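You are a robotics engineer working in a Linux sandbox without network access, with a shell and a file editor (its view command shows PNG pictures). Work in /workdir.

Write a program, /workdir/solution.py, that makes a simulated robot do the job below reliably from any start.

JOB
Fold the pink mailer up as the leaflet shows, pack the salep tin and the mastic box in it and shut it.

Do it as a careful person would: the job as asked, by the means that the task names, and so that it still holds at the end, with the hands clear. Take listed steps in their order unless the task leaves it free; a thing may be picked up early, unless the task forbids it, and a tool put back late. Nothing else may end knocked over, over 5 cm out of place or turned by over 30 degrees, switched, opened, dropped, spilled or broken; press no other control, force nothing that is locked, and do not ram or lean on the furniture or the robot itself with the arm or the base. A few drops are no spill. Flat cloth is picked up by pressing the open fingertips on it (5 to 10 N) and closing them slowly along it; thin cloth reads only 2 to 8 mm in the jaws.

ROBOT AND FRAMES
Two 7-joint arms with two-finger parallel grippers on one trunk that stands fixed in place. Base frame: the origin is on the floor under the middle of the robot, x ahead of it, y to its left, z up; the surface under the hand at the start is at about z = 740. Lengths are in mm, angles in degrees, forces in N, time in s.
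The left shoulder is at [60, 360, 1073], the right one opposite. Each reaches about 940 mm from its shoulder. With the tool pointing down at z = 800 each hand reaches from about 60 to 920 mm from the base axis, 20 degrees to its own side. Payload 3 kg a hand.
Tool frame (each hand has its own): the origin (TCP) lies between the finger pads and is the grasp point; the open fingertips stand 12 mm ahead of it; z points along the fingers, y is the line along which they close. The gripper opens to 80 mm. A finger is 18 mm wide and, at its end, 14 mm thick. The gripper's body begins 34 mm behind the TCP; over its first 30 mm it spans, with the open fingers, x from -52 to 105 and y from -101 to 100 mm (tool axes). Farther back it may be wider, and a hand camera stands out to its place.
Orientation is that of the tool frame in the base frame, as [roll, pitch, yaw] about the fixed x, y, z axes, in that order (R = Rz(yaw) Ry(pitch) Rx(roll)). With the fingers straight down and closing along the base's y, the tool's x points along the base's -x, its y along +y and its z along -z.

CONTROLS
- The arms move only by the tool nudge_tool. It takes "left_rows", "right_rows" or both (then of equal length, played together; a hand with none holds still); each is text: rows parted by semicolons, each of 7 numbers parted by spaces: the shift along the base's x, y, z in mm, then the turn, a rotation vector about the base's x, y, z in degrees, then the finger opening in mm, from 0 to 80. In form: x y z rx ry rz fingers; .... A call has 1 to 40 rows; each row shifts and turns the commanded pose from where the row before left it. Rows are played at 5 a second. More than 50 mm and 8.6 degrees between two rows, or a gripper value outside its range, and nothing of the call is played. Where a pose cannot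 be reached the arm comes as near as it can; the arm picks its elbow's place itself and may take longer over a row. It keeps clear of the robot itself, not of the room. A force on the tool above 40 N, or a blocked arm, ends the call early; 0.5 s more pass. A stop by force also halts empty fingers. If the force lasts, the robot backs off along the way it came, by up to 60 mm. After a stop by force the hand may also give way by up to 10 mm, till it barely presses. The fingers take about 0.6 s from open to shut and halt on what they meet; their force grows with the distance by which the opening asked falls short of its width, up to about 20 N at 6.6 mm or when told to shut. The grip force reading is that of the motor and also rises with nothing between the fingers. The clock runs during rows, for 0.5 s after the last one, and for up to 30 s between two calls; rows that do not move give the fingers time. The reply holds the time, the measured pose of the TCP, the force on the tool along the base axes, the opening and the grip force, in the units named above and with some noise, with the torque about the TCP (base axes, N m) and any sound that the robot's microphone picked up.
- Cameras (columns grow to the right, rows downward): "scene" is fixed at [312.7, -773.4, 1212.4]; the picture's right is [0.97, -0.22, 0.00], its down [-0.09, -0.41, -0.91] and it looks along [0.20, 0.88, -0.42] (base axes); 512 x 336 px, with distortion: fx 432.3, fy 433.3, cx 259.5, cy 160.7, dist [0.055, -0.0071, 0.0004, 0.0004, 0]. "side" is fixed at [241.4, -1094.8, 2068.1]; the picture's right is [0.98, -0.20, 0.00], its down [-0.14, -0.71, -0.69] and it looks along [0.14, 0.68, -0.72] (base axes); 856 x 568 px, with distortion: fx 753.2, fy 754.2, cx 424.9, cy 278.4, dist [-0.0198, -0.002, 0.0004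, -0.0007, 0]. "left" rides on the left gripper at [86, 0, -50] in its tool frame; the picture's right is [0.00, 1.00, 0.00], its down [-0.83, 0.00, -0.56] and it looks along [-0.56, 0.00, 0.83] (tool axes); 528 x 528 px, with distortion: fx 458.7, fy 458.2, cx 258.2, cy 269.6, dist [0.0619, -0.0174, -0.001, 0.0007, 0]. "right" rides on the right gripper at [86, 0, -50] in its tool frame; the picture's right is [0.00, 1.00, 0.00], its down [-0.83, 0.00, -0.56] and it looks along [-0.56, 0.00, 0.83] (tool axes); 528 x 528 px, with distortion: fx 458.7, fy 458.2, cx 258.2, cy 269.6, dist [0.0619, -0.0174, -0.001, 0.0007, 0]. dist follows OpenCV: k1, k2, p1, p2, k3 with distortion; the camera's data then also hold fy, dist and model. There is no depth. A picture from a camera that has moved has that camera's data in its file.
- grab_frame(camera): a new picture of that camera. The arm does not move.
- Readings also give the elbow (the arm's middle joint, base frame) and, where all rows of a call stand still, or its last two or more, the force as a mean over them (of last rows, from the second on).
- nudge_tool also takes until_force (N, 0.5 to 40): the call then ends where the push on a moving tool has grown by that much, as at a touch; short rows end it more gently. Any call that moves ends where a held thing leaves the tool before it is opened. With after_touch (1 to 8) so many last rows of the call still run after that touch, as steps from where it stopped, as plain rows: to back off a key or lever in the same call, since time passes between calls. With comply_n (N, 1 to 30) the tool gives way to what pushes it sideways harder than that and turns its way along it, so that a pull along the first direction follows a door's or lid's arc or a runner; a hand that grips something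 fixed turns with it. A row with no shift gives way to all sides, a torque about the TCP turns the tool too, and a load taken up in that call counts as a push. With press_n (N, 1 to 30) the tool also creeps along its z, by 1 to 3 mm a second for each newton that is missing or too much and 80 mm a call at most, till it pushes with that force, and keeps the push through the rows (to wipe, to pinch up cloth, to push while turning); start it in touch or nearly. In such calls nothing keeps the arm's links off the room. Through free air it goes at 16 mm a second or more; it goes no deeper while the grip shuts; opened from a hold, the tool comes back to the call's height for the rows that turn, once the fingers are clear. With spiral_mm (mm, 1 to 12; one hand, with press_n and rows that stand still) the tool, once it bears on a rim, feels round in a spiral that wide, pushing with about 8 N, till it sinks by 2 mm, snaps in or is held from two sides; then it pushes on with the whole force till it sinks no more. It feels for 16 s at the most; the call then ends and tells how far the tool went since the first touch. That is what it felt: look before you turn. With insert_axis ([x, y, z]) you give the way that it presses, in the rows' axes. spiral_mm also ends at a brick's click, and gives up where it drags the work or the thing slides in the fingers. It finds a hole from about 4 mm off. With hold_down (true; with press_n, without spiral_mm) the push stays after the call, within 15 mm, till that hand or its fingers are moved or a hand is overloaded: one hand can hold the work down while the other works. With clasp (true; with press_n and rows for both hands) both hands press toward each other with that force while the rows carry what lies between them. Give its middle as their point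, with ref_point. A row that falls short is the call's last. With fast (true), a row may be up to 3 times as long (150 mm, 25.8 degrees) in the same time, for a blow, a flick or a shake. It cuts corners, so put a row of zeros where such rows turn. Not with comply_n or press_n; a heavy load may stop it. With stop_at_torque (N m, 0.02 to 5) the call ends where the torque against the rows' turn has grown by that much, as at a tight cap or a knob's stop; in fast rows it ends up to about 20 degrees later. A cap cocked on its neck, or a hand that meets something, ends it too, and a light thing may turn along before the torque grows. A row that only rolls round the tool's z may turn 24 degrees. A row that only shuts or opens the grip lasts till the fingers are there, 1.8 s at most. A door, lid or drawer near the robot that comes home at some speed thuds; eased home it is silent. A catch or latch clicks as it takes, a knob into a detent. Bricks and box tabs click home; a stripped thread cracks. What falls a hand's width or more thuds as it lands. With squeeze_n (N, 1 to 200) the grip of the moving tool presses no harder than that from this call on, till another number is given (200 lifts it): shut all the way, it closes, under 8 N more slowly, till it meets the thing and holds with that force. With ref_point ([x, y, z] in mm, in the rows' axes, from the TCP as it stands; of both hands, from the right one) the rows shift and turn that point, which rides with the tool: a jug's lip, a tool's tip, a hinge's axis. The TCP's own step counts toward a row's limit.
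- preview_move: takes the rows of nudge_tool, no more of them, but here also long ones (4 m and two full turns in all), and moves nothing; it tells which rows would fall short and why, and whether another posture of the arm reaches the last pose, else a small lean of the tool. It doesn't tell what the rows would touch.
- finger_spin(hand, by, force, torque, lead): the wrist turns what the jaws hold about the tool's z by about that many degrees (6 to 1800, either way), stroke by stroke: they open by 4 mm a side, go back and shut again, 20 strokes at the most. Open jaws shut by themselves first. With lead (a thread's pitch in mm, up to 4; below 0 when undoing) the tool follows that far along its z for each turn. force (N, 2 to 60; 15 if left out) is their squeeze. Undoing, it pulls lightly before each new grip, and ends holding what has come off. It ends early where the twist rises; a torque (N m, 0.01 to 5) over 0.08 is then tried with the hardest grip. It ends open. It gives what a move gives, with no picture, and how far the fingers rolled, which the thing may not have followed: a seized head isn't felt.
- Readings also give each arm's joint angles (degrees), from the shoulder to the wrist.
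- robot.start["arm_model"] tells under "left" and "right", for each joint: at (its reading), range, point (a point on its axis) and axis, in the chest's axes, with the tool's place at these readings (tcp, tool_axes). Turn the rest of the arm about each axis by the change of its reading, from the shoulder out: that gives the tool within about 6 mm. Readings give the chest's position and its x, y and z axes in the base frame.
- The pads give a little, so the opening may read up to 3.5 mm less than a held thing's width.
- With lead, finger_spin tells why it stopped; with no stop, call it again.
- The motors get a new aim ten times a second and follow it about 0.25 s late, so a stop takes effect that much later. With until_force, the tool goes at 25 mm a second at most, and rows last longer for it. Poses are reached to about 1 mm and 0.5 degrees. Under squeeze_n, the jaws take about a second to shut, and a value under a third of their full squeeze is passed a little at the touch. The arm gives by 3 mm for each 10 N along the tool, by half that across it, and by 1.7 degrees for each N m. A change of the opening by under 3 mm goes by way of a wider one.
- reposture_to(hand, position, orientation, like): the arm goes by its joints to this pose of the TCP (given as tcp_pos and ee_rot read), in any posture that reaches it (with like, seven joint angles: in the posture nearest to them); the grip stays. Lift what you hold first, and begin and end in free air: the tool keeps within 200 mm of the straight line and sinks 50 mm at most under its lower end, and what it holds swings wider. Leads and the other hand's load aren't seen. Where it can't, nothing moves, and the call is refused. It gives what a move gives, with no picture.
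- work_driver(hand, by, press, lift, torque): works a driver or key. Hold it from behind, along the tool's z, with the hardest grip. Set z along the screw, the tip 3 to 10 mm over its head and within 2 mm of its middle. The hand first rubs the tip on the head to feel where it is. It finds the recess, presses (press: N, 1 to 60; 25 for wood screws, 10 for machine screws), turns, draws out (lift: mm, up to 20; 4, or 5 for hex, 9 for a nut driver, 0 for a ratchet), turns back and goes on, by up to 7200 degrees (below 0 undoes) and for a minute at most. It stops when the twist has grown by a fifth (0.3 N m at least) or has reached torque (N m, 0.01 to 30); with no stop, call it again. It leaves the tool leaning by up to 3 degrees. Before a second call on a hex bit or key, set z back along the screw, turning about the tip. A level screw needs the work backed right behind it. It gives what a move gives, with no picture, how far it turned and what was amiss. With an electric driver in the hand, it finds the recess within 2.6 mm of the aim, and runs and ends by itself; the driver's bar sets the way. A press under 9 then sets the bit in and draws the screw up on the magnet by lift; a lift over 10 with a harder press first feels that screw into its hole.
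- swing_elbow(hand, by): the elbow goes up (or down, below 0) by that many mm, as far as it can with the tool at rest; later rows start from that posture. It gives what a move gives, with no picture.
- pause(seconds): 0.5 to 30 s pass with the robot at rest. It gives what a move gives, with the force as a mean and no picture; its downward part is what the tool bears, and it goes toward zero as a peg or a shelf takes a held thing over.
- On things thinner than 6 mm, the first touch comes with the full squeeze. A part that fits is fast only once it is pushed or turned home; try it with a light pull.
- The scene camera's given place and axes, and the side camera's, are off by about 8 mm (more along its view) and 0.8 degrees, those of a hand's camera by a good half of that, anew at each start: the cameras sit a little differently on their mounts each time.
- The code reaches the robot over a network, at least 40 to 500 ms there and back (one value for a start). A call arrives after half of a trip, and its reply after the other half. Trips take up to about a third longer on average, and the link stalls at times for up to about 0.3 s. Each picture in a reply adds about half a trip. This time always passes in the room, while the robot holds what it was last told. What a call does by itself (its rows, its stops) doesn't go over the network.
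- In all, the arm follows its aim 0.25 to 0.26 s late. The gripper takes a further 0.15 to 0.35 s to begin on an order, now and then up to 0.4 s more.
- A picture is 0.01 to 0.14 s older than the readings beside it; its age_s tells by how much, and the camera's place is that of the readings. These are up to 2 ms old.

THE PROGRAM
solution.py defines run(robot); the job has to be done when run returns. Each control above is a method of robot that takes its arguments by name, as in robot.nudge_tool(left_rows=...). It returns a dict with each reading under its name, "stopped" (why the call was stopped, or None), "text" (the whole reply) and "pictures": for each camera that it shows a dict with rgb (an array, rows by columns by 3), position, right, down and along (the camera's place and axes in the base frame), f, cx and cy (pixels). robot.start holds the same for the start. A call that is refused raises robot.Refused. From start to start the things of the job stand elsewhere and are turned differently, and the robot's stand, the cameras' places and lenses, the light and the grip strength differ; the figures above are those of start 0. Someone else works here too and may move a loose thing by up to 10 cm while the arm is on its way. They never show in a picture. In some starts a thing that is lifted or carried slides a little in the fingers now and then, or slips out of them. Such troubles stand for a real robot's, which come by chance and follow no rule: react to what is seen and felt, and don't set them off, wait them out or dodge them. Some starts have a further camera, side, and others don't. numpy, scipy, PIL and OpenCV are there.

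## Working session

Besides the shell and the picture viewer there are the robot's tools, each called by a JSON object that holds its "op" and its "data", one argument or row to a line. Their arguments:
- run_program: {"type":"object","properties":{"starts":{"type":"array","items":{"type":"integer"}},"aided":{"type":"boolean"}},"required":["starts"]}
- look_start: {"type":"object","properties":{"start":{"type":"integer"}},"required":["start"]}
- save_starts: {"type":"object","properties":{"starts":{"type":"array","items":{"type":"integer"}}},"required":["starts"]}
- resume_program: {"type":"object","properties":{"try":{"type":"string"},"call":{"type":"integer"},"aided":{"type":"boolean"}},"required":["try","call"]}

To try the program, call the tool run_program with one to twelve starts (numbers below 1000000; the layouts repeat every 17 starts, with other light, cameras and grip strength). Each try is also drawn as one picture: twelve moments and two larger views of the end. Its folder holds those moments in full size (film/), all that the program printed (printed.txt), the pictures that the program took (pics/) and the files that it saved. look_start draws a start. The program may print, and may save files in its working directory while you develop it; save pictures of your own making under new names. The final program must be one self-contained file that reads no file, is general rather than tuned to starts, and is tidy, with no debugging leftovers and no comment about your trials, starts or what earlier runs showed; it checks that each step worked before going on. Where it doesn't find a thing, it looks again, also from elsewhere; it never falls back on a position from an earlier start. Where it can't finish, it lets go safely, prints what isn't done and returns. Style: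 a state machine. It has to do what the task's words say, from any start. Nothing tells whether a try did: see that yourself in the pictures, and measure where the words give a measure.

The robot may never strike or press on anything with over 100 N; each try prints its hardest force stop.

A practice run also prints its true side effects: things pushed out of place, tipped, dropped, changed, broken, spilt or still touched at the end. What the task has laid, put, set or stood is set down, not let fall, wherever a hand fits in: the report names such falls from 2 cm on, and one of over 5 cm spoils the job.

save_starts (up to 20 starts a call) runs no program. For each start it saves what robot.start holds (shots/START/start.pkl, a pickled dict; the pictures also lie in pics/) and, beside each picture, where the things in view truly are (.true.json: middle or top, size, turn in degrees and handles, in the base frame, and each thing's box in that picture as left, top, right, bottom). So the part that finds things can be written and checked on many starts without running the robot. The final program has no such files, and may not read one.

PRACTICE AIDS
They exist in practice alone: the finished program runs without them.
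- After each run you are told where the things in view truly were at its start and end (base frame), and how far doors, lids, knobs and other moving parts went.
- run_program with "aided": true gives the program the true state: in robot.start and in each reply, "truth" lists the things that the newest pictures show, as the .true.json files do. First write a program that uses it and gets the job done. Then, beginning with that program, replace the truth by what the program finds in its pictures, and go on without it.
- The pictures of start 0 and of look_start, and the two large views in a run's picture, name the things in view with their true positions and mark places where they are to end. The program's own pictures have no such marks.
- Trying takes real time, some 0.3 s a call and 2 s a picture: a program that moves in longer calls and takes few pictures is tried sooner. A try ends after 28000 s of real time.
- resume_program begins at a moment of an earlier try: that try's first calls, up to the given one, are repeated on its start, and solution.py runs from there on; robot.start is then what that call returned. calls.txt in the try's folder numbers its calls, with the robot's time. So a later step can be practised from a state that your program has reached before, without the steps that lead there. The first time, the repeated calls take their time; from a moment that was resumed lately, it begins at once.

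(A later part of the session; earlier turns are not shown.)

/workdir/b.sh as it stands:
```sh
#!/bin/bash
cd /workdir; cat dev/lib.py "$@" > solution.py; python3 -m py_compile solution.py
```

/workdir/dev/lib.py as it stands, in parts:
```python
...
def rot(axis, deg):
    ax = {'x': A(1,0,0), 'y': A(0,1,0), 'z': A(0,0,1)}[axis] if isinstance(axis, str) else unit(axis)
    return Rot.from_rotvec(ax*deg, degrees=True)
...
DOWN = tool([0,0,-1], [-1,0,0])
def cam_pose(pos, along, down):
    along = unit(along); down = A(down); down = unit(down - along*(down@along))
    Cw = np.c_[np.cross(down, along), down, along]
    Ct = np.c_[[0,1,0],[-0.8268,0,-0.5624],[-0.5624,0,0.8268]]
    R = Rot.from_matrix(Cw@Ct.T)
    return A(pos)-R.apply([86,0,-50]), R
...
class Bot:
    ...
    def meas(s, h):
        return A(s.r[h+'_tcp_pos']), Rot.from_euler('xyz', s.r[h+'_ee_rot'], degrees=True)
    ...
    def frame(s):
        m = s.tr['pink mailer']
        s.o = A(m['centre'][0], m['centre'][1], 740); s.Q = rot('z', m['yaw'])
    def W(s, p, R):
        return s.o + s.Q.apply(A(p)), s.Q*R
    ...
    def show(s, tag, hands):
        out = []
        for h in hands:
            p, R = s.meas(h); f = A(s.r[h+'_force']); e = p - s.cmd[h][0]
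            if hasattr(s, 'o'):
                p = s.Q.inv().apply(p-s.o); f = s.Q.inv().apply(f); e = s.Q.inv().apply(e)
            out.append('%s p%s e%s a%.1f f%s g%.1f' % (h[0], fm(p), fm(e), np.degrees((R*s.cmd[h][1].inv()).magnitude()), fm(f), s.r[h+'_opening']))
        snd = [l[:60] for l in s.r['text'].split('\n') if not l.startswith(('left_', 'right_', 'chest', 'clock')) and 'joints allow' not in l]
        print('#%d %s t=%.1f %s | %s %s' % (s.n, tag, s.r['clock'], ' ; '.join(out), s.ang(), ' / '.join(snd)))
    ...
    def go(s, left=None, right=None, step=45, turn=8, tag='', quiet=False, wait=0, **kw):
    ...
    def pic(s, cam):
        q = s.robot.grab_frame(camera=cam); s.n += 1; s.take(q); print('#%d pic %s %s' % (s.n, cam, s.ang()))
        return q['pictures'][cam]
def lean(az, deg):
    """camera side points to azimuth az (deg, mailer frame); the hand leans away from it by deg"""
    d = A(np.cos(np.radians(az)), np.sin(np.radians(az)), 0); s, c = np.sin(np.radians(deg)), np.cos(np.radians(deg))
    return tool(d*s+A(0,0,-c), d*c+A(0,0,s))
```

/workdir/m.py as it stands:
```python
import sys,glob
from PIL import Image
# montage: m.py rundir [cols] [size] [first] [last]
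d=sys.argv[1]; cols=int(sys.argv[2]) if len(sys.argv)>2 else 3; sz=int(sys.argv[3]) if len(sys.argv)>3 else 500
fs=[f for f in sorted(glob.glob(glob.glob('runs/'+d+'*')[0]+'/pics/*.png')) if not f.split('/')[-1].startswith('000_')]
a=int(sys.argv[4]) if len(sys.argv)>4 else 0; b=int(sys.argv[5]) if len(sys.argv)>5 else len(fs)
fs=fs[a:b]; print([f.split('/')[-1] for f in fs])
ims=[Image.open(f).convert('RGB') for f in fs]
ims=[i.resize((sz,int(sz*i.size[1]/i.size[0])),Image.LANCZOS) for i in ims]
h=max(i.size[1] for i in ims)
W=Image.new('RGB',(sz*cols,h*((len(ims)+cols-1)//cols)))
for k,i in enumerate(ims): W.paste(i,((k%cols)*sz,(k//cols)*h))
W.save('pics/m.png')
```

{"op": "run_program", "data": {
  "starts": [16],
  "aided": true
}}

```text
start 16: the program ran to its end; ended at 42 s after 19 calls; force stops 0; side effects: parcel is still touched; picture: runs/007_start16/film.png
truly, at the start (base frame, mm): pink mailer middle [585.0, 81.0, 741.0], turned -91.0 degrees; salep tin middle [654.0, 350.0, 748.0], turned 132.0 degrees; pink mailer inside top [589.0, 81.0, 743.0], turned -91.0 degrees; mastic box middle [658.0, -283.0, 748.0], turned -135.0 degrees; pink mailer left inner wall middle [589.0, 262.0, 741.0], turned to 0.0 degrees (shut 90.0, open 0.0); pink mailer right inner wall middle [580.0, -101.0, 741.0], turned to 0.0 degrees (shut 90.0, open 0.0); pink mailer left wall top middle [588.0, 231.0, 741.0], turned to 0.0 degrees (shut 90.0, open 0.0); pink mailer right wall top middle [581.0, -69.0, 741.0], turned to 0.0 degrees (shut 90.0, open 0.0); pink mailer right front ear middle [498.0, -27.0, 741.0], turned to -0.0 degrees (shut 90.0, open 0.0); pink mailer left outer wall middle [587.0, 198.0, 741.0], turned to -0.0 degrees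 (shut 90.0, open 0.0); pink mailer right outer wall middle [582.0, -37.0, 741.0], turned to -0.0 degrees (shut 90.0, open 0.0); pink mailer left front ear middle [503.0, 193.0, 741.0], turned to -0.0 degrees (shut 90.0, open 0.0); pink mailer left back ear middle [671.0, 189.0, 741.0], turned to 0.0 degrees (shut 90.0, open 0.0); pink mailer right back ear middle [666.0, -31.0, 741.0], turned to 0.0 degrees (shut 90.0, open 0.0); pink mailer left lid wing middle [757.0, 175.0, 741.0], turned to 0.0 degrees (shut 90.0, open 0.0); pink mailer front wall middle [499.0, 83.0, 741.0], turned to 0.0 degrees (shut 90.0, open 0.0)
truly, at the end (base frame, mm): pink mailer middle [589.0, 81.0, 741.0], turned -90.0 degrees; salep tin middle [654.0, 350.0, 748.0], turned 132.0 degrees; pink mailer inside top [593.0, 81.0, 743.0], turned -90.0 degrees; mastic box middle [658.0, -283.0, 748.0], turned -135.0 degrees; pink mailer left outer wall middle [589.0, 198.0, 742.0], turned to 0.1 degrees (shut 90.0, open 0.0); pink mailer left back ear middle [673.0, 191.0, 742.0], turned to 0.1 degrees (shut 90.0, open 0.0); pink mailer left wall top middle [589.0, 231.0, 742.0], turned to -0.0 degrees (shut 90.0, open 0.0); pink mailer back wall middle [674.0, 81.0, 741.0], turned to 0.0 degrees (shut 90.0, open 0.0); pink mailer left front ear middle [505.0, 191.0, 742.0], turned to 0.0 degrees (shut 90.0, open 0.0); pink mailer left inner wall middle [589.0, 263.0, 742.0], turned to -0.0 degrees (shut 90.0, open 0.0); pink mailer right front ear middle [505.0, -29.0, 742.0], turned to 0.0 degrees (shut 90.0, open 0.0); pink mailer front wall middle [504.0, 81.0, 742.0], turned to 0.0 degrees (shut 90.0, open 0.0); pink mailer right outer wall middle [589.0, -37.0, 742.0], turned to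 0.0 degrees (shut 90.0, open 0.0); pink mailer left lid wing middle [759.0, 179.0, 742.0], turned to 0.0 degrees (shut 90.0, open 0.0); pink mailer right wall top middle [589.0, -69.0, 742.0], turned to -0.0 degrees (shut 90.0, open 0.0); pink mailer lid middle [758.0, 81.0, 742.0], turned to -0.0 degrees (shut 90.0, open 0.0)
truly, parts that move: pink mailer left inner wall turns from 90 (shut) to 0 (open) degrees: 0 at the start, 0 to 0 on the way, -0 at the end; pink mailer right inner wall turns from 90 (shut) to 0 (open) degrees: 0 at the start, 0 to 0 on the way, -0 at the end; pink mailer left wall top turns from 90 (shut) to 0 (open) degrees: 0 at the start, 0 to 0 on the way, -0 at the end; pink mailer right wall top turns from 90 (shut) to 0 (open) degrees: 0 at the start, 0 to 0 on the way, -0 at the end; pink mailer right front ear turns from 90 (shut) to 0 (open) degrees: -0 at the start, -0 to -0 on the way, 0 at the end; pink mailer left outer wall turns from 90 (shut) to 0 (open) degrees: -0 at the start, -0 to 0.1 on the way, 0.1 at the end; pink mailer right outer wall turns from 90 (shut) to 0 (open) degrees: -0 at the start, -0 to -0 on the way, 0 at the end; pink mailer left front ear turns from 90 (shut) to 0 (open) degrees: -0 at the start, -0 to -0 on the way, 0 at the end
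2 l p[-69.3 22.2 119.3] e[0.7 2.2 -0.7] a0.1 f[1.1 0.4 0.7] g0.1 ; r p[70.7 -132.4 121.8] e[0.7 2.6 1.8] a0.2 f[-0.2 -0.8 0.4] g0.3 |  | m [585, 81, 741] y-91 t0 
#2  t=5.0 l p[-69.3 22.3 21.0] e[0.7 2.3 -1.0] a0.2 f[0.6 0.6 -0.6] g0.1 ; r p[67.9 -133.1 22.1] e[-2.1 1.9 0.1] a0.2 f[-0.2 -0.1 0.1] g0.3 |  | m [585, 81, 741] y-91 t0 
#3 hold t=7.4 l p[-69.1 22.8 17.6] e[0.9 2.8 -4.4] a0.3 f[0.2 -6.5 23.7] g0.1 |  | m [585, 81, 741] y-91 t0 
#4 touch R t=9.5 r p[69.8 -135.0 15.6] e[-0.2 -0.0 10.6] a0.2 f[-0.8 0.8 0.1] g0.3 |  | m [585, 81, 741] y-91 t0 stopped in row 6 (right hand): the force on the tool changed
#5 up t=10.6 r p[70.3 -134.5 19.5] e[0.3 0.5 -1.1] a0.2 f[-0.2 -0.1 -0.6] g0.3 |  | m [585, 81, 741] y-91 t0 
#6 still t=12.0 r p[70.4 -134.8 15.7] e[0.4 0.2 -0.9] a0.2 f[0.6 0.8 -0.1] g0.3 |  | m [585, 81, 741] y-91 t0 
#6 L t=12.0 l p[-69.1 23.0 17.7] e[-0.0 0.2 0.1] a0.3 f[0.1 -4.7 20.8] g0.1 |  | m [585, 81, 741] y-91 t0 
#7 edge t=15.3 r p[70.5 -127.9 16.6] e[0.5 -7.9 0.0] a0.2 f[-0.1 -0.4 -0.3] g0.3 |  | m [586, 81, 741] y-91 t0 stopped in row 12 (right hand): the force on the tool change
#8 pre t=16.7 r p[71.4 -123.9 15.7] e[1.4 -1.0 -0.9] a0.3 f[4.1 -4.1 1.8] g0.3 |  | m [588, 81, 741] y-90 t0 
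#9 th5 t=18.4 r p[71.7 -123.3 18.1] e[1.7 -0.6 -3.1] a0.4 f[3.6 -5.7 -0.4] g0.3 | F=2 | m [588, 81, 741] y-90 t0 
#10 th10 t=20.0 r p[71.2 -122.4 23.5] e[1.2 -0.3 -2.3] a0.4 f[3.6 -4.8 -2.2] g0.3 | F=8 | m [588, 81, 741] y-90 t0 
#11 th20 t=22.0 r p[70.5 -118.3 34.2] e[0.5 1.4 -0.5] a0.2 f[-0.5 0.5 0.0] g0.3 |  | m [589, 81, 741] y-90 t0 
#12 th30 t=24.1 r p[69.5 -115.5 43.3] e[-0.5 0.3 0.2] a0.2 f[-0.0 0.8 -0.4] g0.3 |  | m [589, 81, 741] y-90 t0 
#13 th45 t=26.5 r p[69.2 -106.0 53.5] e[-0.8 1.4 -0.6] a0.2 f[-0.3 -0.5 0.9] g0.3 |  | m [589, 81, 741] y-90 t0 
#14 th60 t=29.0 r p[69.4 -94.5 61.1] e[-0.6 1.9 -1.4] a0.2 f[0.3 0.0 -0.1] g0.3 |  | m [589, 81, 741] y-90 t0 
#15 th75 t=31.4 r p[69.0 -82.6 66.0] e[-1.0 1.0 -1.8] a0.2 f[-1.4 0.7 -0.8] g0.3 |  | m [589, 81, 741] y-90 t0 
#16 th90 t=33.9 r p[69.3 -68.1 69.9] e[-0.7 1.8 0.3] a0.2 f[-1.8 -0.3 -0.9] g0.3 |  | m [589, 81, 741] y-90 t0 
#16 L t=33.9 l p[-69.9 25.0 17.6] e[-0.8 2.2 0.0] a0.5 f[0.1 -0.9 22.6] g0.1 |  | m [589, 81, 741] y-90 t0 
#17 pic right  | m [589, 81, 741] y-90 t0
#18 off t=37.2 r p[68.5 -68.5 109.7] e[-1.5 1.4 0.1] a0.2 f[-0.7 0.1 0.1] g0.3 |  | m [589, 81, 741] y-90 t0 
#19 later t=42.3 r p[68.5 -68.5 109.6] e[-1.5 1.4 0.0] a0.2 f[1.1 -0.2 0.2] g0.3 |  | m [589, 81, 741] y-90 t0
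```

```bash
cd /workdir; head -5 runs/007*/printed.txt | cut -c1-220
```

```text
#1  t=3.2 l p[-69.3 22.2 119.3] e[0.7 2.2 -0.7] a0.1 f[1.1 0.4 0.7] g0.1 ; r p[70.7 -132.4 121.8] e[0.7 2.6 1.8] a0.2 f[-0.2 -0.8 0.4] g0.3 |  | m [585, 81, 741] y-91 t0 
#2  t=5.0 l p[-69.3 22.3 21.0] e[0.7 2.3 -1.0] a0.2 f[0.6 0.6 -0.6] g0.1 ; r p[67.9 -133.1 22.1] e[-2.1 1.9 0.1] a0.2 f[-0.2 -0.1 0.1] g0.3 |  | m [585, 81, 741] y-91 t0 
#3 hold t=7.4 l p[-69.1 22.8 17.6] e[0.9 2.8 -4.4] a0.3 f[0.2 -6.5 23.7] g0.1 |  | m [585, 81, 741] y-91 t0 
#4 touch R t=9.5 r p[69.8 -135.0 15.6] e[-0.2 -0.0 10.6] a0.2 f[-0.8 0.8 0.1] g0.3 |  | m [585, 81, 741] y-91 t0 stopped in row 6 (right hand): the force on the tool changed
#5 up t=10.6 r p[70.3 -134.5 19.5] e[0.3 0.5 -1.1] a0.2 f[-0.2 -0.1 -0.6] g0.3 |  | m [585, 81, 741] y-91 t0 
```

```bash
cd /workdir; cat > dev/e2.py <<'E'
def run(robot):
    b = Bot(robot); b.frame(); W = b.W
    RL = lean(0, 35); RR = lean(180, 30)
    X = 50
    b.go(left=[W([-55,15,120],RL)+(50,)], right=[W([X,-133,120],RR)+(0,)], quiet=True)
    b.go(left=[W([-55,15,22],RL)], right=[W([X,-133,20],RR)], step=25, quiet=True)
    b.go(left=[b.cmd['left']]*8, press_n=22, hold_down=True, insert_axis=[0,0,-1], tag='hold')
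    z0 = 16.6
    b.go(right=[W([X,-131,z0],RR)], tag='still')
    ax = b.Q.apply([0,1,0]).tolist()
    b.go(right=[b.cmd['right']]*6, press_n=6, insert_axis=ax, tag='edge')
    y0 = b.Q.inv().apply(b.meas('right')[0]-b.o)[1]
    r = 58; c = 0
    def P(th, c=c):
        t = np.radians(th); return W([X, y0+r-(r-c)*np.cos(t), z0+(r-c)*np.sin(t)], RR)
    def arc(a0, a1, **kw):
        b.cmd['right'] = P(a0)
        b.go(right=[P(t) for t in np.arange(a0+2.5, a1+0.1, 2.5)], tag='th%d'%a1, **kw)
    for a0,a1 in ((0,10),(10,25),(25,40),(40,55)):
        t = np.radians((a0+a1)/2)
        arc(a0, a1, press_n=6, insert_axis=b.Q.apply([0,np.cos(t),-np.sin(t)]).tolist())
    b.show('L',['left'])
    p = b.Q.inv().apply(b.meas('right')[0]-b.o)
    for y in (-95,-85,-75,-65):
        b.go(right=[W([X,y,p[2]],RR)], step=5, tag='y', wait=2)
    b.go(right=[W([X,-125,p[2]],RR)], step=10, tag='back')
    b.go(right=[b.cmd['right']], wait=12, tag='later')
    for y in (-50,-35):
        b.go(right=[W([X,y,p[2]-8],RR)], step=10, tag='y', wait=2)
        b.go(right=[W([X,-105,p[2]-8],RR)], step=15, tag='back')
E
./b.sh dev/e2.py
```

```text
(no output)
```

{"op": "run_program", "data": {
  "starts": [16],
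  "aided": true
}}

```text
start 16: the program ran to its end; ended at 40 s after 19 calls; force stops 0; side effects: parcel is still touched; picture: runs/008_start16/film.png
truly, at the start (base frame, mm): pink mailer middle [585.0, 81.0, 741.0], turned -91.0 degrees; salep tin middle [654.0, 350.0, 748.0], turned 132.0 degrees; pink mailer inside top [589.0, 81.0, 743.0], turned -91.0 degrees; mastic box middle [658.0, -283.0, 748.0], turned -135.0 degrees; pink mailer left inner wall middle [589.0, 262.0, 741.0], turned to 0.0 degrees (shut 90.0, open 0.0); pink mailer right inner wall middle [580.0, -101.0, 741.0], turned to 0.0 degrees (shut 90.0, open 0.0); pink mailer left wall top middle [588.0, 231.0, 741.0], turned to 0.0 degrees (shut 90.0, open 0.0); pink mailer right wall top middle [581.0, -69.0, 741.0], turned to 0.0 degrees (shut 90.0, open 0.0); pink mailer right front ear middle [498.0, -27.0, 741.0], turned to -0.0 degrees (shut 90.0, open 0.0); pink mailer left outer wall middle [587.0, 198.0, 741.0], turned to -0.0 degrees (shut 90.0, open 0.0); pink mailer right outer wall middle [582.0, -37.0, 741.0], turned to -0.0 degrees (shut 90.0, open 0.0); pink mailer left front ear middle [503.0, 193.0, 741.0], turned to -0.0 degrees (shut 90.0, open 0.0); pink mailer left back ear middle [671.0, 189.0, 741.0], turned to 0.0 degrees (shut 90.0, open 0.0); pink mailer right back ear middle [666.0, -31.0, 741.0], turned to 0.0 degrees (shut 90.0, open 0.0); pink mailer left lid wing middle [757.0, 175.0, 741.0], turned to 0.0 degrees (shut 90.0, open 0.0); pink mailer front wall middle [499.0, 83.0, 741.0], turned to 0.0 degrees (shut 90.0, open 0.0)
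truly, at the end (base frame, mm): pink mailer middle [589.0, 81.0, 741.0], turned -91.0 degrees; salep tin middle [654.0, 350.0, 748.0], turned 132.0 degrees; pink mailer inside top [593.0, 81.0, 743.0], turned -91.0 degrees; mastic box middle [658.0, -283.0, 748.0], turned -135.0 degrees; pink mailer left outer wall middle [590.0, 199.0, 742.0], turned to 0.0 degrees (shut 90.0, open 0.0); pink mailer front wall middle [506.0, 82.0, 754.0], turned to 25.1 degrees (shut 90.0, open 0.0); pink mailer right front ear middle [506.0, -28.0, 753.0], turned to 0.0 degrees (shut 90.0, open 0.0); pink mailer left back ear middle [674.0, 190.0, 742.0], turned to 0.1 degrees (shut 90.0, open 0.0); pink mailer back wall middle [674.0, 81.0, 742.0], turned to 0.0 degrees (shut 90.0, open 0.0); pink mailer left wall top middle [590.0, 231.0, 742.0], turned to -0.0 degrees (shut 90.0, open 0.0); pink mailer left front ear middle [508.0, 192.0, 753.0], turned to -0.0 degrees (shut 90.0, open 0.0); pink mailer left inner wall middle [590.0, 263.0, 742.0], turned to -0.0 degrees (shut 90.0, open 0.0); pink mailer right outer wall middle [588.0, -36.0, 742.0], turned to 0.1 degrees (shut 90.0, open 0.0); pink mailer right wall top middle [587.0, -68.0, 742.0], turned to -0.0 degrees (shut 90.0, open 0.0); pink mailer left lid wing middle [760.0, 178.0, 742.0], turned to 0.0 degrees (shut 90.0, open 0.0); pink mailer lid middle [758.0, 80.0, 742.0], turned to -0.0 degrees (shut 90.0, open 0.0)
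truly, parts that move: pink mailer left inner wall turns from 90 (shut) to 0 (open) degrees: 0 at the start, 0 to 0 on the way, -0 at the end; pink mailer right inner wall turns from 90 (shut) to 0 (open) degrees: 0 at the start, 0 to 0 on the way, -0 at the end; pink mailer left wall top turns from 90 (shut) to 0 (open) degrees: 0 at the start, 0 to 0 on the way, -0 at the end; pink mailer right wall top turns from 90 (shut) to 0 (open) degrees: 0 at the start, 0 to 0 on the way, -0 at the end; pink mailer right front ear turns from 90 (shut) to 0 (open) degrees: -0 at the start, -0 to -0 on the way, 0 at the end; pink mailer left outer wall turns from 90 (shut) to 0 (open) degrees: -0 at the start, -0 to -0 on the way, 0 at the end; pink mailer right outer wall turns from 90 (shut) to 0 (open) degrees: -0 at the start, -0 to 0.1 on the way, 0.1 at the end; pink mailer left front ear turns from 90 (shut) to 0 (open) degrees: -0 at the start, -0 to -0 on the way, -0 at the end
#3 hold t=7.3 l p[-54.4 17.1 17.6] e[0.6 2.1 -4.4] a0.1 f[0.5 -6.4 23.4] g50.1 |  | m [585, 81, 741] y-91 t0 
#4 still t=8.4 r p[49.5 -129.5 16.5] e[-0.5 1.5 -0.1] a0.2 f[-0.6 -0.1 -0.2] g0.3 |  | m [585, 81, 741] y-91 t0 
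#5 edge t=10.5 r p[49.5 -126.2 15.8] e[-0.5 4.8 -0.8] a0.4 f[2.5 -5.0 2.1] g0.3 |  | m [586, 81, 741] y-91 t0 
#6 th10 t=12.1 r p[49.8 -124.4 24.9] e[-0.2 0.9 -1.8] a0.4 f[2.1 -5.4 -1.0] g0.3 | F=9 | m [587, 81, 741] y-91 t0 
#7 th25 t=14.2 r p[49.9 -118.3 38.7] e[-0.1 2.4 -2.4] a0.5 f[3.1 -7.8 -2.1] g0.3 | F=23 | m [588, 81, 741] y-91 t0 
#8 th40 t=16.2 r p[49.8 -110.0 51.8] e[-0.2 2.5 -2.1] a0.6 f[3.2 -6.6 -0.4] g0.3 | F=38 | m [589, 81, 741] y-90 t0 
#9 th55 t=18.3 r p[49.7 -97.3 63.5] e[-0.3 4.1 -0.6] a0.4 f[2.3 -6.5 3.5] g0.3 | F=55 | m [589, 81, 741] y-90 t0 
#9 L t=18.3 l p[-55.3 19.9 17.9] e[-0.9 2.9 0.3] a0.7 f[-0.4 1.7 21.1] g50.1 | F=55 | m [589, 81, 741] y-90 t0 
#10 y t=19.7 r p[49.4 -93.1 62.8] e[-0.6 1.9 -0.7] a0.2 f[0.3 -0.5 -0.2] g0.3 | F=25 | m [589, 81, 741] y-90 t0 
#11 y t=21.6 r p[49.7 -83.7 62.1] e[-0.3 1.3 -1.4] a0.2 f[0.0 -0.5 0.8] g0.3 | F=25 | m [589, 81, 741] y-90 t0 
#12 y t=23.3 r p[49.7 -73.7 62.6] e[-0.3 1.3 -0.9] a0.2 f[-0.3 0.4 -0.6] g0.3 | F=25 | m [589, 81, 741] y-90 t0 
#13 y t=25.1 r p[50.7 -63.1 62.0] e[0.7 1.9 -1.5] a0.2 f[0.2 -0.4 0.4] g0.3 | F=25 | m [589, 81, 741] y-90 t0 
#14 back t=27.2 r p[50.4 -123.0 62.5] e[0.4 2.0 -1.0] a0.1 f[0.5 -0.9 0.2] g0.3 | F=25 | m [589, 81, 741] y-90 t0 
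#15 later t=30.6 r p[50.1 -123.4 62.8] e[0.1 1.6 -0.7] a0.2 f[-0.0 0.4 -0.8] g0.3 | F=25 | m [589, 81, 741] y-90 t0 
#16 y t=33.5 r p[51.1 -49.9 54.7] e[1.1 0.1 -0.8] a0.2 f[-0.3 0.1 -0.7] g0.3 | F=25 | m [589, 81, 741] y-90 t0 
#17 back t=35.2 r p[50.2 -103.7 55.9] e[0.2 1.3 0.4] a0.2 f[0.9 -0.9 -0.4] g0.3 | F=25 | m [589, 81, 741] y-90 t0 
#18 y t=37.8 r p[49.7 -32.1 55.6] e[-0.3 2.9 0.1] a0.2 f[0.9 0.2 0.1] g0.3 | F=25 | m [589, 81, 741] y-90 t0 
#19 back t=39.7 r p[51.7 -102.4 53.9] e[1.7 2.6 -1.6] a0.2 f[0.8 0.1 -0.7] g0.3 | F=25 | m [589, 81, 741] y-91 t0
```

```bash
cd /workdir; head -3 runs/008*/printed.txt | cut -c1-220
```

```text
#3 hold t=7.3 l p[-54.4 17.1 17.6] e[0.6 2.1 -4.4] a0.1 f[0.5 -6.4 23.4] g50.1 |  | m [585, 81, 741] y-91 t0 
#4 still t=8.4 r p[49.5 -129.5 16.5] e[-0.5 1.5 -0.1] a0.2 f[-0.6 -0.1 -0.2] g0.3 |  | m [585, 81, 741] y-91 t0 
#5 edge t=10.5 r p[49.5 -126.2 15.8] e[-0.5 4.8 -0.8] a0.4 f[2.5 -5.0 2.1] g0.3 |  | m [586, 81, 741] y-91 t0 
```

```bash
cd /workdir; cat > dev/e3.py <<'E'
import time
def run(robot):
    t0=time.time()
    b = Bot(robot); b.frame(); W = b.W
    RR = lean(180, 30); X = 50
    p = b.Q.inv().apply(b.meas('right')[0]-b.o); print(p)
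    b.go(right=[W([X,p[1]+8,p[2]+1],RR), W([X,p[1]+16,p[2]-2],RR), W([X,-72,58],RR)], step=3, tag='y', wait=1)
    b.go(right=[W([X,-110,58],RR)], step=15, tag='back')
    for y,z in ((-55,58),(-45,55),(-35,50),(-25,40)):
        b.go(right=[W([X,y,z],RR)], step=10, tag='y', wait=1)
        b.go(right=[W([X,y-40,z+5],RR)], step=15, tag='back')
    b.go(right=[b.cmd['right']], wait=20, tag='later')
    print(time.time()-t0)
E
./b.sh dev/e3.py
```

```text
(no output)
```

{"op": "resume_program", "data": {
  "try": "008_start16",
  "call": 7,
  "aided": true
}}

```text
start 16: the program ran to its end; ended at 40 s after 11 calls; force stops 0; side effects: parcel is still touched; picture: runs/009_start16/film.png
truly, at the start (base frame, mm): pink mailer middle [585.0, 81.0, 741.0], turned -91.0 degrees; salep tin middle [654.0, 350.0, 748.0], turned 132.0 degrees; pink mailer inside top [589.0, 81.0, 743.0], turned -91.0 degrees; mastic box middle [658.0, -283.0, 748.0], turned -135.0 degrees; pink mailer left inner wall middle [589.0, 262.0, 741.0], turned to 0.0 degrees (shut 90.0, open 0.0); pink mailer right inner wall middle [580.0, -101.0, 741.0], turned to 0.0 degrees (shut 90.0, open 0.0); pink mailer left wall top middle [588.0, 231.0, 741.0], turned to 0.0 degrees (shut 90.0, open 0.0); pink mailer right wall top middle [581.0, -69.0, 741.0], turned to 0.0 degrees (shut 90.0, open 0.0); pink mailer right front ear middle [498.0, -27.0, 741.0], turned to -0.0 degrees (shut 90.0, open 0.0); pink mailer left outer wall middle [587.0, 198.0, 741.0], turned to -0.0 degrees (shut 90.0, open 0.0); pink mailer right outer wall middle [582.0, -37.0, 741.0], turned to -0.0 degrees (shut 90.0, open 0.0); pink mailer left front ear middle [503.0, 193.0,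 741.0], turned to -0.0 degrees (shut 90.0, open 0.0); pink mailer left back ear middle [671.0, 189.0, 741.0], turned to 0.0 degrees (shut 90.0, open 0.0); pink mailer right back ear middle [666.0, -31.0, 741.0], turned to 0.0 degrees (shut 90.0, open 0.0); pink mailer left lid wing middle [757.0, 175.0, 741.0], turned to 0.0 degrees (shut 90.0, open 0.0); pink mailer front wall middle [499.0, 83.0, 741.0], turned to 0.0 degrees (shut 90.0, open 0.0)
truly, at the end (base frame, mm): pink mailer middle [588.0, 81.0, 741.0], turned -91.0 degrees; salep tin middle [654.0, 350.0, 748.0], turned 132.0 degrees; pink mailer inside top [592.0, 81.0, 743.0], turned -91.0 degrees; mastic box middle [658.0, -283.0, 748.0], turned -135.0 degrees; pink mailer left outer wall middle [589.0, 199.0, 742.0], turned to 0.0 degrees (shut 90.0, open 0.0); pink mailer front wall middle [503.0, 82.0, 742.0], turned to 0.1 degrees (shut 90.0, open 0.0); pink mailer right front ear middle [503.0, -28.0, 742.0], turned to -0.0 degrees (shut 90.0, open 0.0); pink mailer left back ear middle [674.0, 190.0, 742.0], turned to 0.1 degrees (shut 90.0, open 0.0); pink mailer back wall middle [674.0, 80.0, 741.0], turned to 0.0 degrees (shut 90.0, open 0.0); pink mailer left wall top middle [590.0, 231.0, 742.0], turned to -0.0 degrees (shut 90.0, open 0.0); pink mailer right outer wall middle [587.0, -36.0, 742.0], turned to 0.0 degrees (shut 90.0, open 0.0); pink mailer left front ear middle [505.0, 192.0, 742.0], turned to 0.0 degrees (shut 90.0, open 0.0); pink mailer right wall top middle [586.0, -69.0, 742.0], turned to 0.0 degrees (shut 90.0, open 0.0); pink mailer left inner wall middle [590.0, 263.0, 742.0], turned to -0.0 degrees (shut 90.0, open 0.0); pink mailer right inner wall middle [586.0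, -101.0, 742.0], turned to -0.0 degrees (shut 90.0, open 0.0); pink mailer left lid wing middle [760.0, 177.0, 742.0], turned to -0.0 degrees (shut 90.0, open 0.0)
truly, parts that move: pink mailer left inner wall turns from 90 (shut) to 0 (open) degrees: 0 at the start, 0 to 0 on the way, -0 at the end; pink mailer right inner wall turns from 90 (shut) to 0 (open) degrees: 0 at the start, 0 to 0 on the way, -0 at the end; pink mailer left wall top turns from 90 (shut) to 0 (open) degrees: 0 at the start, 0 to 0 on the way, -0 at the end; pink mailer right wall top turns from 90 (shut) to 0 (open) degrees: 0 at the start, 0 to 0 on the way, 0 at the end; pink mailer right front ear turns from 90 (shut) to 0 (open) degrees: -0 at the start, -0 to -0 on the way, -0 at the end; pink mailer left outer wall turns from 90 (shut) to 0 (open) degrees: -0 at the start, -0 to -0 on the way, 0 at the end; pink mailer right outer wall turns from 90 (shut) to 0 (open) degrees: -0 at the start, -0 to -0 on the way, 0 at the end; pink mailer left front ear turns from 90 (shut) to 0 (open) degrees: -0 at the start, -0 to -0 on the way, 0 at the end
[  49.26964758 -118.15812214   40.3       ]
#1 y t=18.8 r p[50.0 -72.3 57.8] e[-0.0 -0.3 -0.2] a0.3 f[-1.6 0.1 0.8] g0.3 |  | m [588, 81, 741] y-91 t0 
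#2 back t=20.2 r p[50.0 -110.9 56.5] e[0.0 -0.9 -1.5] a0.5 f[0.8 0.0 -0.4] g0.3 |  | m [588, 81, 741] y-91 t0 
#3 y t=22.5 r p[50.1 -55.3 57.5] e[0.1 -0.3 -0.5] a0.3 f[0.6 -0.2 -0.1] g0.3 |  | m [588, 81, 741] y-91 t0 
#4 back t=23.9 r p[51.3 -94.3 61.9] e[1.3 0.7 -1.1] a0.5 f[0.1 -0.5 0.5] g0.3 |  | m [588, 81, 741] y-91 t0 
#5 y t=26.2 r p[49.9 -44.7 54.6] e[-0.1 0.3 -0.4] a0.3 f[0.6 0.2 0.2] g0.3 |  | m [588, 81, 741] y-91 t0 
#6 back t=27.6 r p[49.7 -85.0 61.0] e[-0.3 -0.0 1.0] a0.4 f[0.2 0.0 0.2] g0.3 |  | m [588, 81, 741] y-91 t0 
#7 y t=29.9 r p[51.1 -36.2 50.0] e[1.1 -1.2 0.0] a0.3 f[-0.2 -0.0 0.4] g0.3 |  | m [588, 81, 741] y-91 t0 
#8 back t=31.3 r p[50.2 -76.3 56.1] e[0.2 -1.3 1.1] a0.5 f[0.0 -1.0 -0.4] g0.3 |  | m [588, 81, 741] y-91 t0 
#9 y t=33.6 r p[48.8 -25.4 40.1] e[-1.2 -0.4 0.1] a0.3 f[-0.1 0.3 0.2] g0.3 |  | m [588, 81, 741] y-91 t0 
#10 back t=35.0 r p[49.6 -65.3 44.3] e[-0.4 -0.3 -0.7] a0.4 f[0.5 0.6 0.2] g0.3 |  | m [588, 81, 741] y-91 t0 
#11 later t=40.0 r p[49.4 -65.4 44.2] e[-0.6 -0.4 -0.8] a0.3 f[0.4 -0.5 0.3] g0.3 |  | m [588, 81, 741] y-91 t0 
49.2563898563385
```

```bash
cd /workdir; cat > dev/e4.py <<'E'
import time
def run(robot):
    t0=time.time()
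    b = Bot(robot); b.frame(); W = b.W
    # silhouettes of the right hand
    b.go(right=[([500,-120,900], DOWN, 0)], left=[cam_pose([500,230,1000],[0,-1,0],[1,0,0])], quiet=True, wait=1); b.show('a',['left','right'])
    b.pic('left')
    b.go(right=[([500,-120,900], rot('z',-90)*DOWN, 0)], quiet=True, wait=1); b.show('a',['left','right'])
    b.pic('left')
    RL = lean(-90, 30); RR = lean(90, 0)
    X = 0
    RR = lean(-90, 0)
    b.go(left=[W([-60,60,200],lean(0,30))+(70,), W([0,40,120],RL)], right=[W([100,-133,150],RR)+(0,)], quiet=True)
    b.go(left=[W([0,40,22],RL)], right=[W([30,-130,100],RR), W([30,-130,20],RR)], step=25)
    b.go(left=[b.cmd['left']]*6, press_n=22, hold_down=True, insert_axis=[0,0,-1], tag='hold')
    X = 30; z0 = 13.6
    b.go(right=[W([X,-127,z0],RR)], tag='still')
    ax = b.Q.apply([0,1,0]).tolist()
    b.go(right=[b.cmd['right']]*5, press_n=6, insert_axis=ax, tag='edge')
    y0 = b.Q.inv().apply(b.meas('right')[0]-b.o)[1]
    r = 58; c = 0
    def P(th, c=c):
        t = np.radians(th); return W([X, y0+r-(r-c)*np.cos(t), z0+(r-c)*np.sin(t)], RR)
    def arc(a0, a1, **kw):
        b.cmd['right'] = P(a0)
        b.go(right=[P(t) for t in np.arange(a0+5, a1+0.1, 5)], tag='th%d'%a1, **kw)
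    for a0,a1 in ((0,30),(30,70)):
        t = np.radians((a0+a1)/2)
        arc(a0, a1, press_n=6, insert_axis=b.Q.apply([0,np.cos(t),-np.sin(t)]).tolist())
    p,R = b.cmd['right']; b.go(right=[(p+[0,0,12],R)], tag='off')
    b.pic('side')
    print(time.time()-t0)
E
./b.sh dev/e4.py
```

```text
(no output)
```

{"op": "run_program", "data": {
  "starts": [16],
  "aided": true
}}

```text
start 16: the program ran to its end; ended at 28 s after 13 calls; force stops 1, the hardest at 40 N; side effects: parcel is still touched; picture: runs/010_start16/film.png
truly, at the start (base frame, mm): pink mailer middle [585.0, 81.0, 741.0], turned -91.0 degrees; salep tin middle [654.0, 350.0, 748.0], turned 132.0 degrees; pink mailer inside top [589.0, 81.0, 743.0], turned -91.0 degrees; mastic box middle [658.0, -283.0, 748.0], turned -135.0 degrees; pink mailer left inner wall middle [589.0, 262.0, 741.0], turned to 0.0 degrees (shut 90.0, open 0.0); pink mailer right inner wall middle [580.0, -101.0, 741.0], turned to 0.0 degrees (shut 90.0, open 0.0); pink mailer left wall top middle [588.0, 231.0, 741.0], turned to 0.0 degrees (shut 90.0, open 0.0); pink mailer right wall top middle [581.0, -69.0, 741.0], turned to 0.0 degrees (shut 90.0, open 0.0); pink mailer right front ear middle [498.0, -27.0, 741.0], turned to -0.0 degrees (shut 90.0, open 0.0); pink mailer left outer wall middle [587.0, 198.0, 741.0], turned to -0.0 degrees (shut 90.0, open 0.0); pink mailer right outer wall middle [582.0, -37.0, 741.0], turned to -0.0 degrees (shut 90.0, open 0.0); pink mailer left front ear middle [503.0, 193.0, 741.0], turned to -0.0 degrees (shut 90.0, open 0.0); pink mailer left back ear middle [671.0, 189.0, 741.0], turned to 0.0 degrees (shut 90.0, open 0.0); pink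 mailer right back ear middle [666.0, -31.0, 741.0], turned to 0.0 degrees (shut 90.0, open 0.0); pink mailer left lid wing middle [757.0, 175.0, 741.0], turned to 0.0 degrees (shut 90.0, open 0.0); pink mailer front wall middle [499.0, 83.0, 741.0], turned to 0.0 degrees (shut 90.0, open 0.0)
truly, at the end (base frame, mm): pink mailer middle [587.0, 80.0, 741.0], turned -91.0 degrees; salep tin middle [654.0, 350.0, 748.0], turned 132.0 degrees; mastic box middle [658.0, -283.0, 748.0], turned -135.0 degrees; pink mailer back wall middle [673.0, 78.0, 741.0], turned to 0.0 degrees (shut 90.0, open 0.0); pink mailer front wall middle [502.0, 82.0, 742.0], turned to 0.0 degrees (shut 90.0, open 0.0); pink mailer right front ear middle [500.0, -28.0, 742.0], turned to 0.0 degrees (shut 90.0, open 0.0); pink mailer right back ear middle [669.0, -32.0, 742.0], turned to 0.0 degrees (shut 90.0, open 0.0); pink mailer left back ear middle [673.0, 188.0, 742.0], turned to 0.0 degrees (shut 90.0, open 0.0); pink mailer right outer wall middle [584.0, -37.0, 742.0], turned to 0.0 degrees (shut 90.0, open 0.0); pink mailer left outer wall middle [589.0, 197.0, 742.0], turned to 0.2 degrees (shut 90.0, open 0.0); pink mailer lid middle [756.0, 77.0, 742.0], turned to -0.0 degrees (shut 90.0, open 0.0); pink mailer left front ear middle [505.0, 192.0, 742.0], turned to 0.0 degrees (shut 90.0, open 0.0); pink mailer right wall top middle [584.0, -70.0, 742.0], turned to -0.0 degrees (shut 90.0, open 0.0); pink mailer left wall top middle [590.0, 230.0, 742.0], turned to -0.0 degrees (shut 90.0, open 0.0); pink mailer right lid wing middle [755.0, -22.0, 742.0], turned to 0.0 degrees (shut 90.0, open 0.0); pink mailer left lid wing middle [759.0, 175.0, 741.0], turned to 0.0 degrees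 (shut 90.0, open 0.0)
truly, parts that move: pink mailer left inner wall turns from 90 (shut) to 0 (open) degrees: 0 at the start, 0 to 0 on the way, 0 at the end; pink mailer right inner wall turns from 90 (shut) to 0 (open) degrees: 0 at the start, 0 to 0 on the way, 0 at the end; pink mailer left wall top turns from 90 (shut) to 0 (open) degrees: 0 at the start, 0 to 0 on the way, -0 at the end; pink mailer right wall top turns from 90 (shut) to 0 (open) degrees: 0 at the start, 0 to 0 on the way, -0 at the end; pink mailer right front ear turns from 90 (shut) to 0 (open) degrees: -0 at the start, -0 to -0 on the way, 0 at the end; pink mailer left outer wall turns from 90 (shut) to 0 (open) degrees: -0 at the start, -0 to 0.2 on the way, 0.2 at the end; pink mailer right outer wall turns from 90 (shut) to 0 (open) degrees: -0 at the start, -0 to -0 on the way, 0 at the end; pink mailer left front ear turns from 90 (shut) to 0 (open) degrees: -0 at the start, -0 to -0 on the way, 0 at the end
#1 a t=3.5 l p[-58.5 -40.7 260.1] e[0.0 2.3 0.1] a0.4 f[1.2 0.5 0.6] g80.0 ; r p[201.7 -81.9 159.5] e[-0.8 -0.4 -0.5] a0.2 f[1.0 0.2 0.1] g0.0 |  | m [585, 81, 741] y-91 t0 
#2 pic left  | m [585, 81, 741] y-91 t0
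#3 a t=7.5 l p[-58.5 -41.0 260.0] e[0.1 2.0 0.0] a0.3 f[0.1 -0.4 0.5] g80.0 ; r p[202.2 -80.6 159.5] e[-0.2 0.9 -0.5] a0.3 f[0.1 0.0 0.0] g0.0 |  | m [585, 81, 741] y-91 t0 
#4 pic left  | m [585, 81, 741] y-91 t0
#6  t=16.9 l p[0.6 38.4 21.1] e[0.6 -1.6 -0.9] a0.3 f[0.1 -0.1 0.1] g70.0 ; r p[31.1 -128.3 19.8] e[1.1 1.7 -0.2] a0.1 f[0.3 -0.7 0.2] g0.0 |  | m [585, 81, 741] y-91 t0 
#7 hold t=19.0 l p[1.2 39.5 17.7] e[1.2 -0.5 -4.3] a0.3 f[-3.8 -7.3 22.5] g70.0 |  | m [586, 80, 741] y-91 t0 
#8 still t=20.0 r p[31.4 -126.0 13.4] e[1.4 1.0 -0.2] a0.1 f[-0.4 -0.5 -0.3] g0.0 |  | m [586, 80, 741] y-91 t0 
#9 edge t=21.4 r p[31.2 -121.7 13.1] e[1.2 5.3 -0.5] a0.1 f[0.4 -1.7 -0.3] g0.0 |  | m [587, 80, 741] y-91 t0 stops so far: 1, the hardest at 40 N / stopped in row 3 (left hand): the force on the tool passed i
#10 th30 t=23.5 r p[30.7 -102.5 38.8] e[0.7 11.4 -3.8] a0.1 f[-0.3 0.3 0.1] g0.0 |  | m [587, 80, 741] y-91 t0 stops so far: 1, the hardest at 40 N
#11 th70 t=26.1 r p[30.3 -94.2 44.6] e[0.3 -10.7 -23.5] a0.1 f[-0.7 0.7 -0.3] g0.0 |  | m [587, 80, 741] y-91 t0 right hand out of reach, approached as far as the arm can: r / stops so far: 1, the hardest at 40 N
#12 off t=27.2 r p[30.4 -94.2 44.5] e[0.1 0.0 -12.1] a0.1 f[0.3 -0.5 0.2] g0.0 |  | m [587, 80, 741] y-91 t0 right hand out of reach, approached as far as the arm can: r / stops so far: 1, the hardest at 40 N
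#13 pic side  | m [587, 80, 741] y-91 t0
37.92354130744934
```

```bash
cd /workdir; python3 m.py 010 3 620
```

```text
['002_left.png', '005_left.png', '017_side.png']
```

View /workdir/pics/m.png

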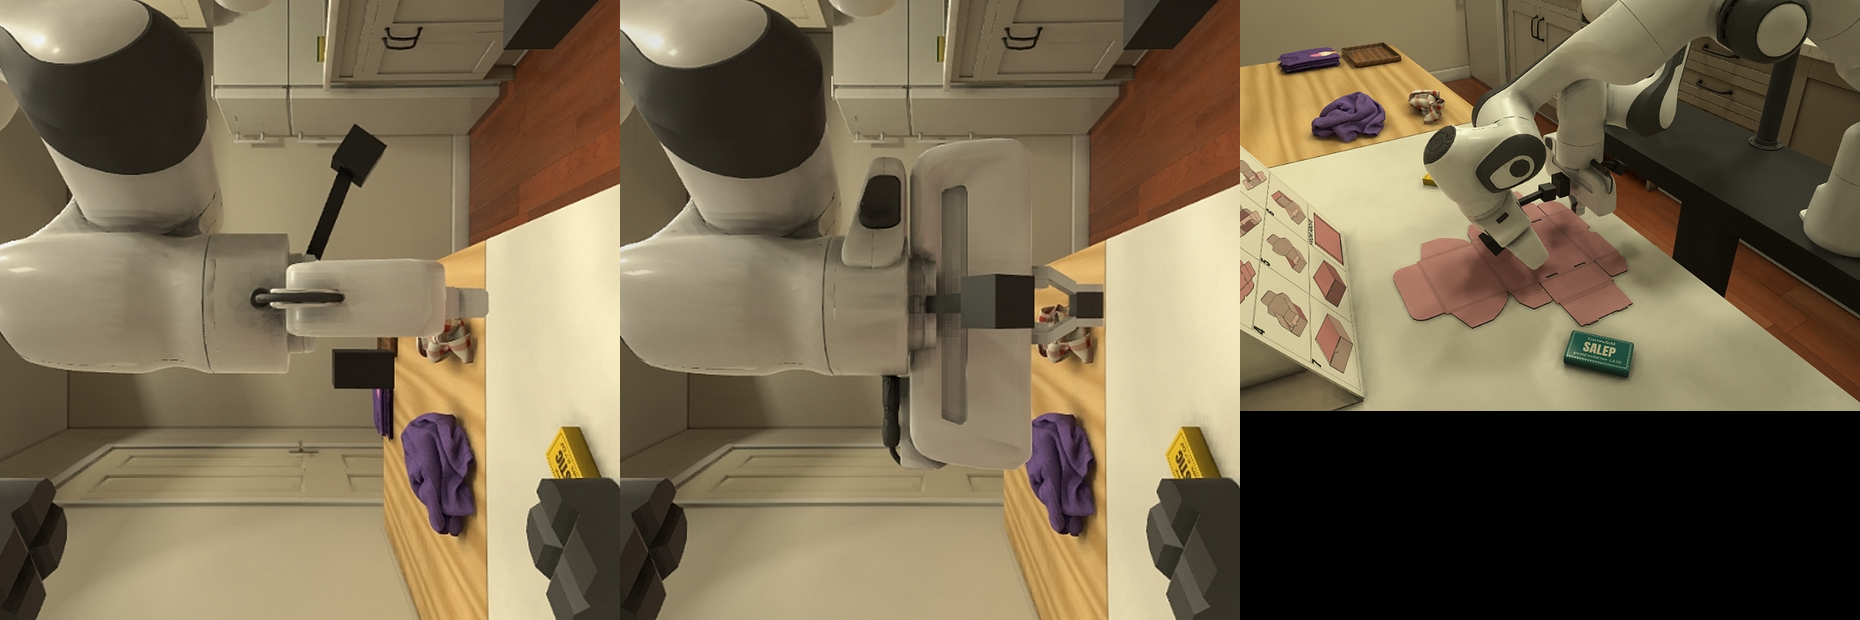

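```bash
cd /workdir; grep -h "out of reach" runs/010*/printed.txt | head -1 | cut -c1-50; sed -i 's/snd = \[l\[:60\] for/snd = [l[:150] for/; s/and .joints allow. not in l\]/and "joints allow" not in l and not l.startswith("stops so far")]/' dev/lib.py; cat > dev/e4.py <<'E'
import time
def run(robot):
    t0=time.time()
    b = Bot(robot); b.frame(); W = b.W
    RL = lean(0, 35); RR = lean(180, 30)
    X = 55
    b.go(left=[W([-65,45,120],RL)+(50,), W([-65,45,22],RL)], right=[W([X,-133,120],RR)+(0,), W([X,-133,20],RR)], quiet=True)
    b.go(left=[b.cmd['left']]*5, press_n=16, hold_down=True, insert_axis=[0,0,-1], tag='hold')
    z0 = 16.6
    b.go(right=[W([X,-131,z0],RR)], tag='still')
    ax = b.Q.apply([0,1,0]).tolist()
    b.go(right=[b.cmd['right']]*5, press_n=5, insert_axis=ax, tag='edge')
    y0 = b.Q.inv().apply(b.meas('right')[0]-b.o)[1]
    r = 58; c = 0
    def P(th, c=c):
        t = np.radians(th); return W([X, y0+r-(r-c)*np.cos(t), z0+(r-c)*np.sin(t)], RR)
    def arc(a0, a1, **kw):
        b.cmd['right'] = P(a0)
        b.go(right=[P(t) for t in np.arange(a0+5, a1+0.1, 5)], tag='th%d'%a1, **kw)
    for a0,a1 in ((0,30),(30,65)):
        t = np.radians((a0+a1)/2)
        arc(a0, a1, press_n=5, insert_axis=b.Q.apply([0,np.cos(t),-np.sin(t)]).tolist())
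    p,R = b.cmd['right']; b.go(right=[(p+[0,0,8],R)], tag='off'); b.frame()
    def C(th, r=48):   # finger's lower front corner at radius r behind the panel
        t = np.radians(th); return W([X, -56.6-r*np.cos(t)-1.5*np.sin(t)-14, 1.5+r*np.sin(t)-1.5*np.cos(t)+15.2], RR)
    b.go(right=[W([X,-135,70],RR), W([X,-135,30],RR), W([X,-122,30],RR)], step=20, tag='under')
    b.go(right=[C(t) for t in (25,35,45,55,65,75,85,90)], tag='90')
    b.go(right=[C(45)], step=15, tag='back')
    for th,w in ((105,0),(120,0),(120,50),(135,0)):
        b.go(right=[C(t) for t in np.arange(th-40,th+1,10)], step=12, tag='to %d'%th, wait=min(w,30))
        b.go(right=[C(th-25),C(th-50)], step=12, tag='back')
    b.go(right=[b.cmd['right']], wait=25, tag='later')
    print(time.time()-t0)
E
./b.sh dev/e4.py
```

```text
#11 th70 t=26.1 r p[30.3 -94.2 44.6] e[0.3 -10.7 -
```

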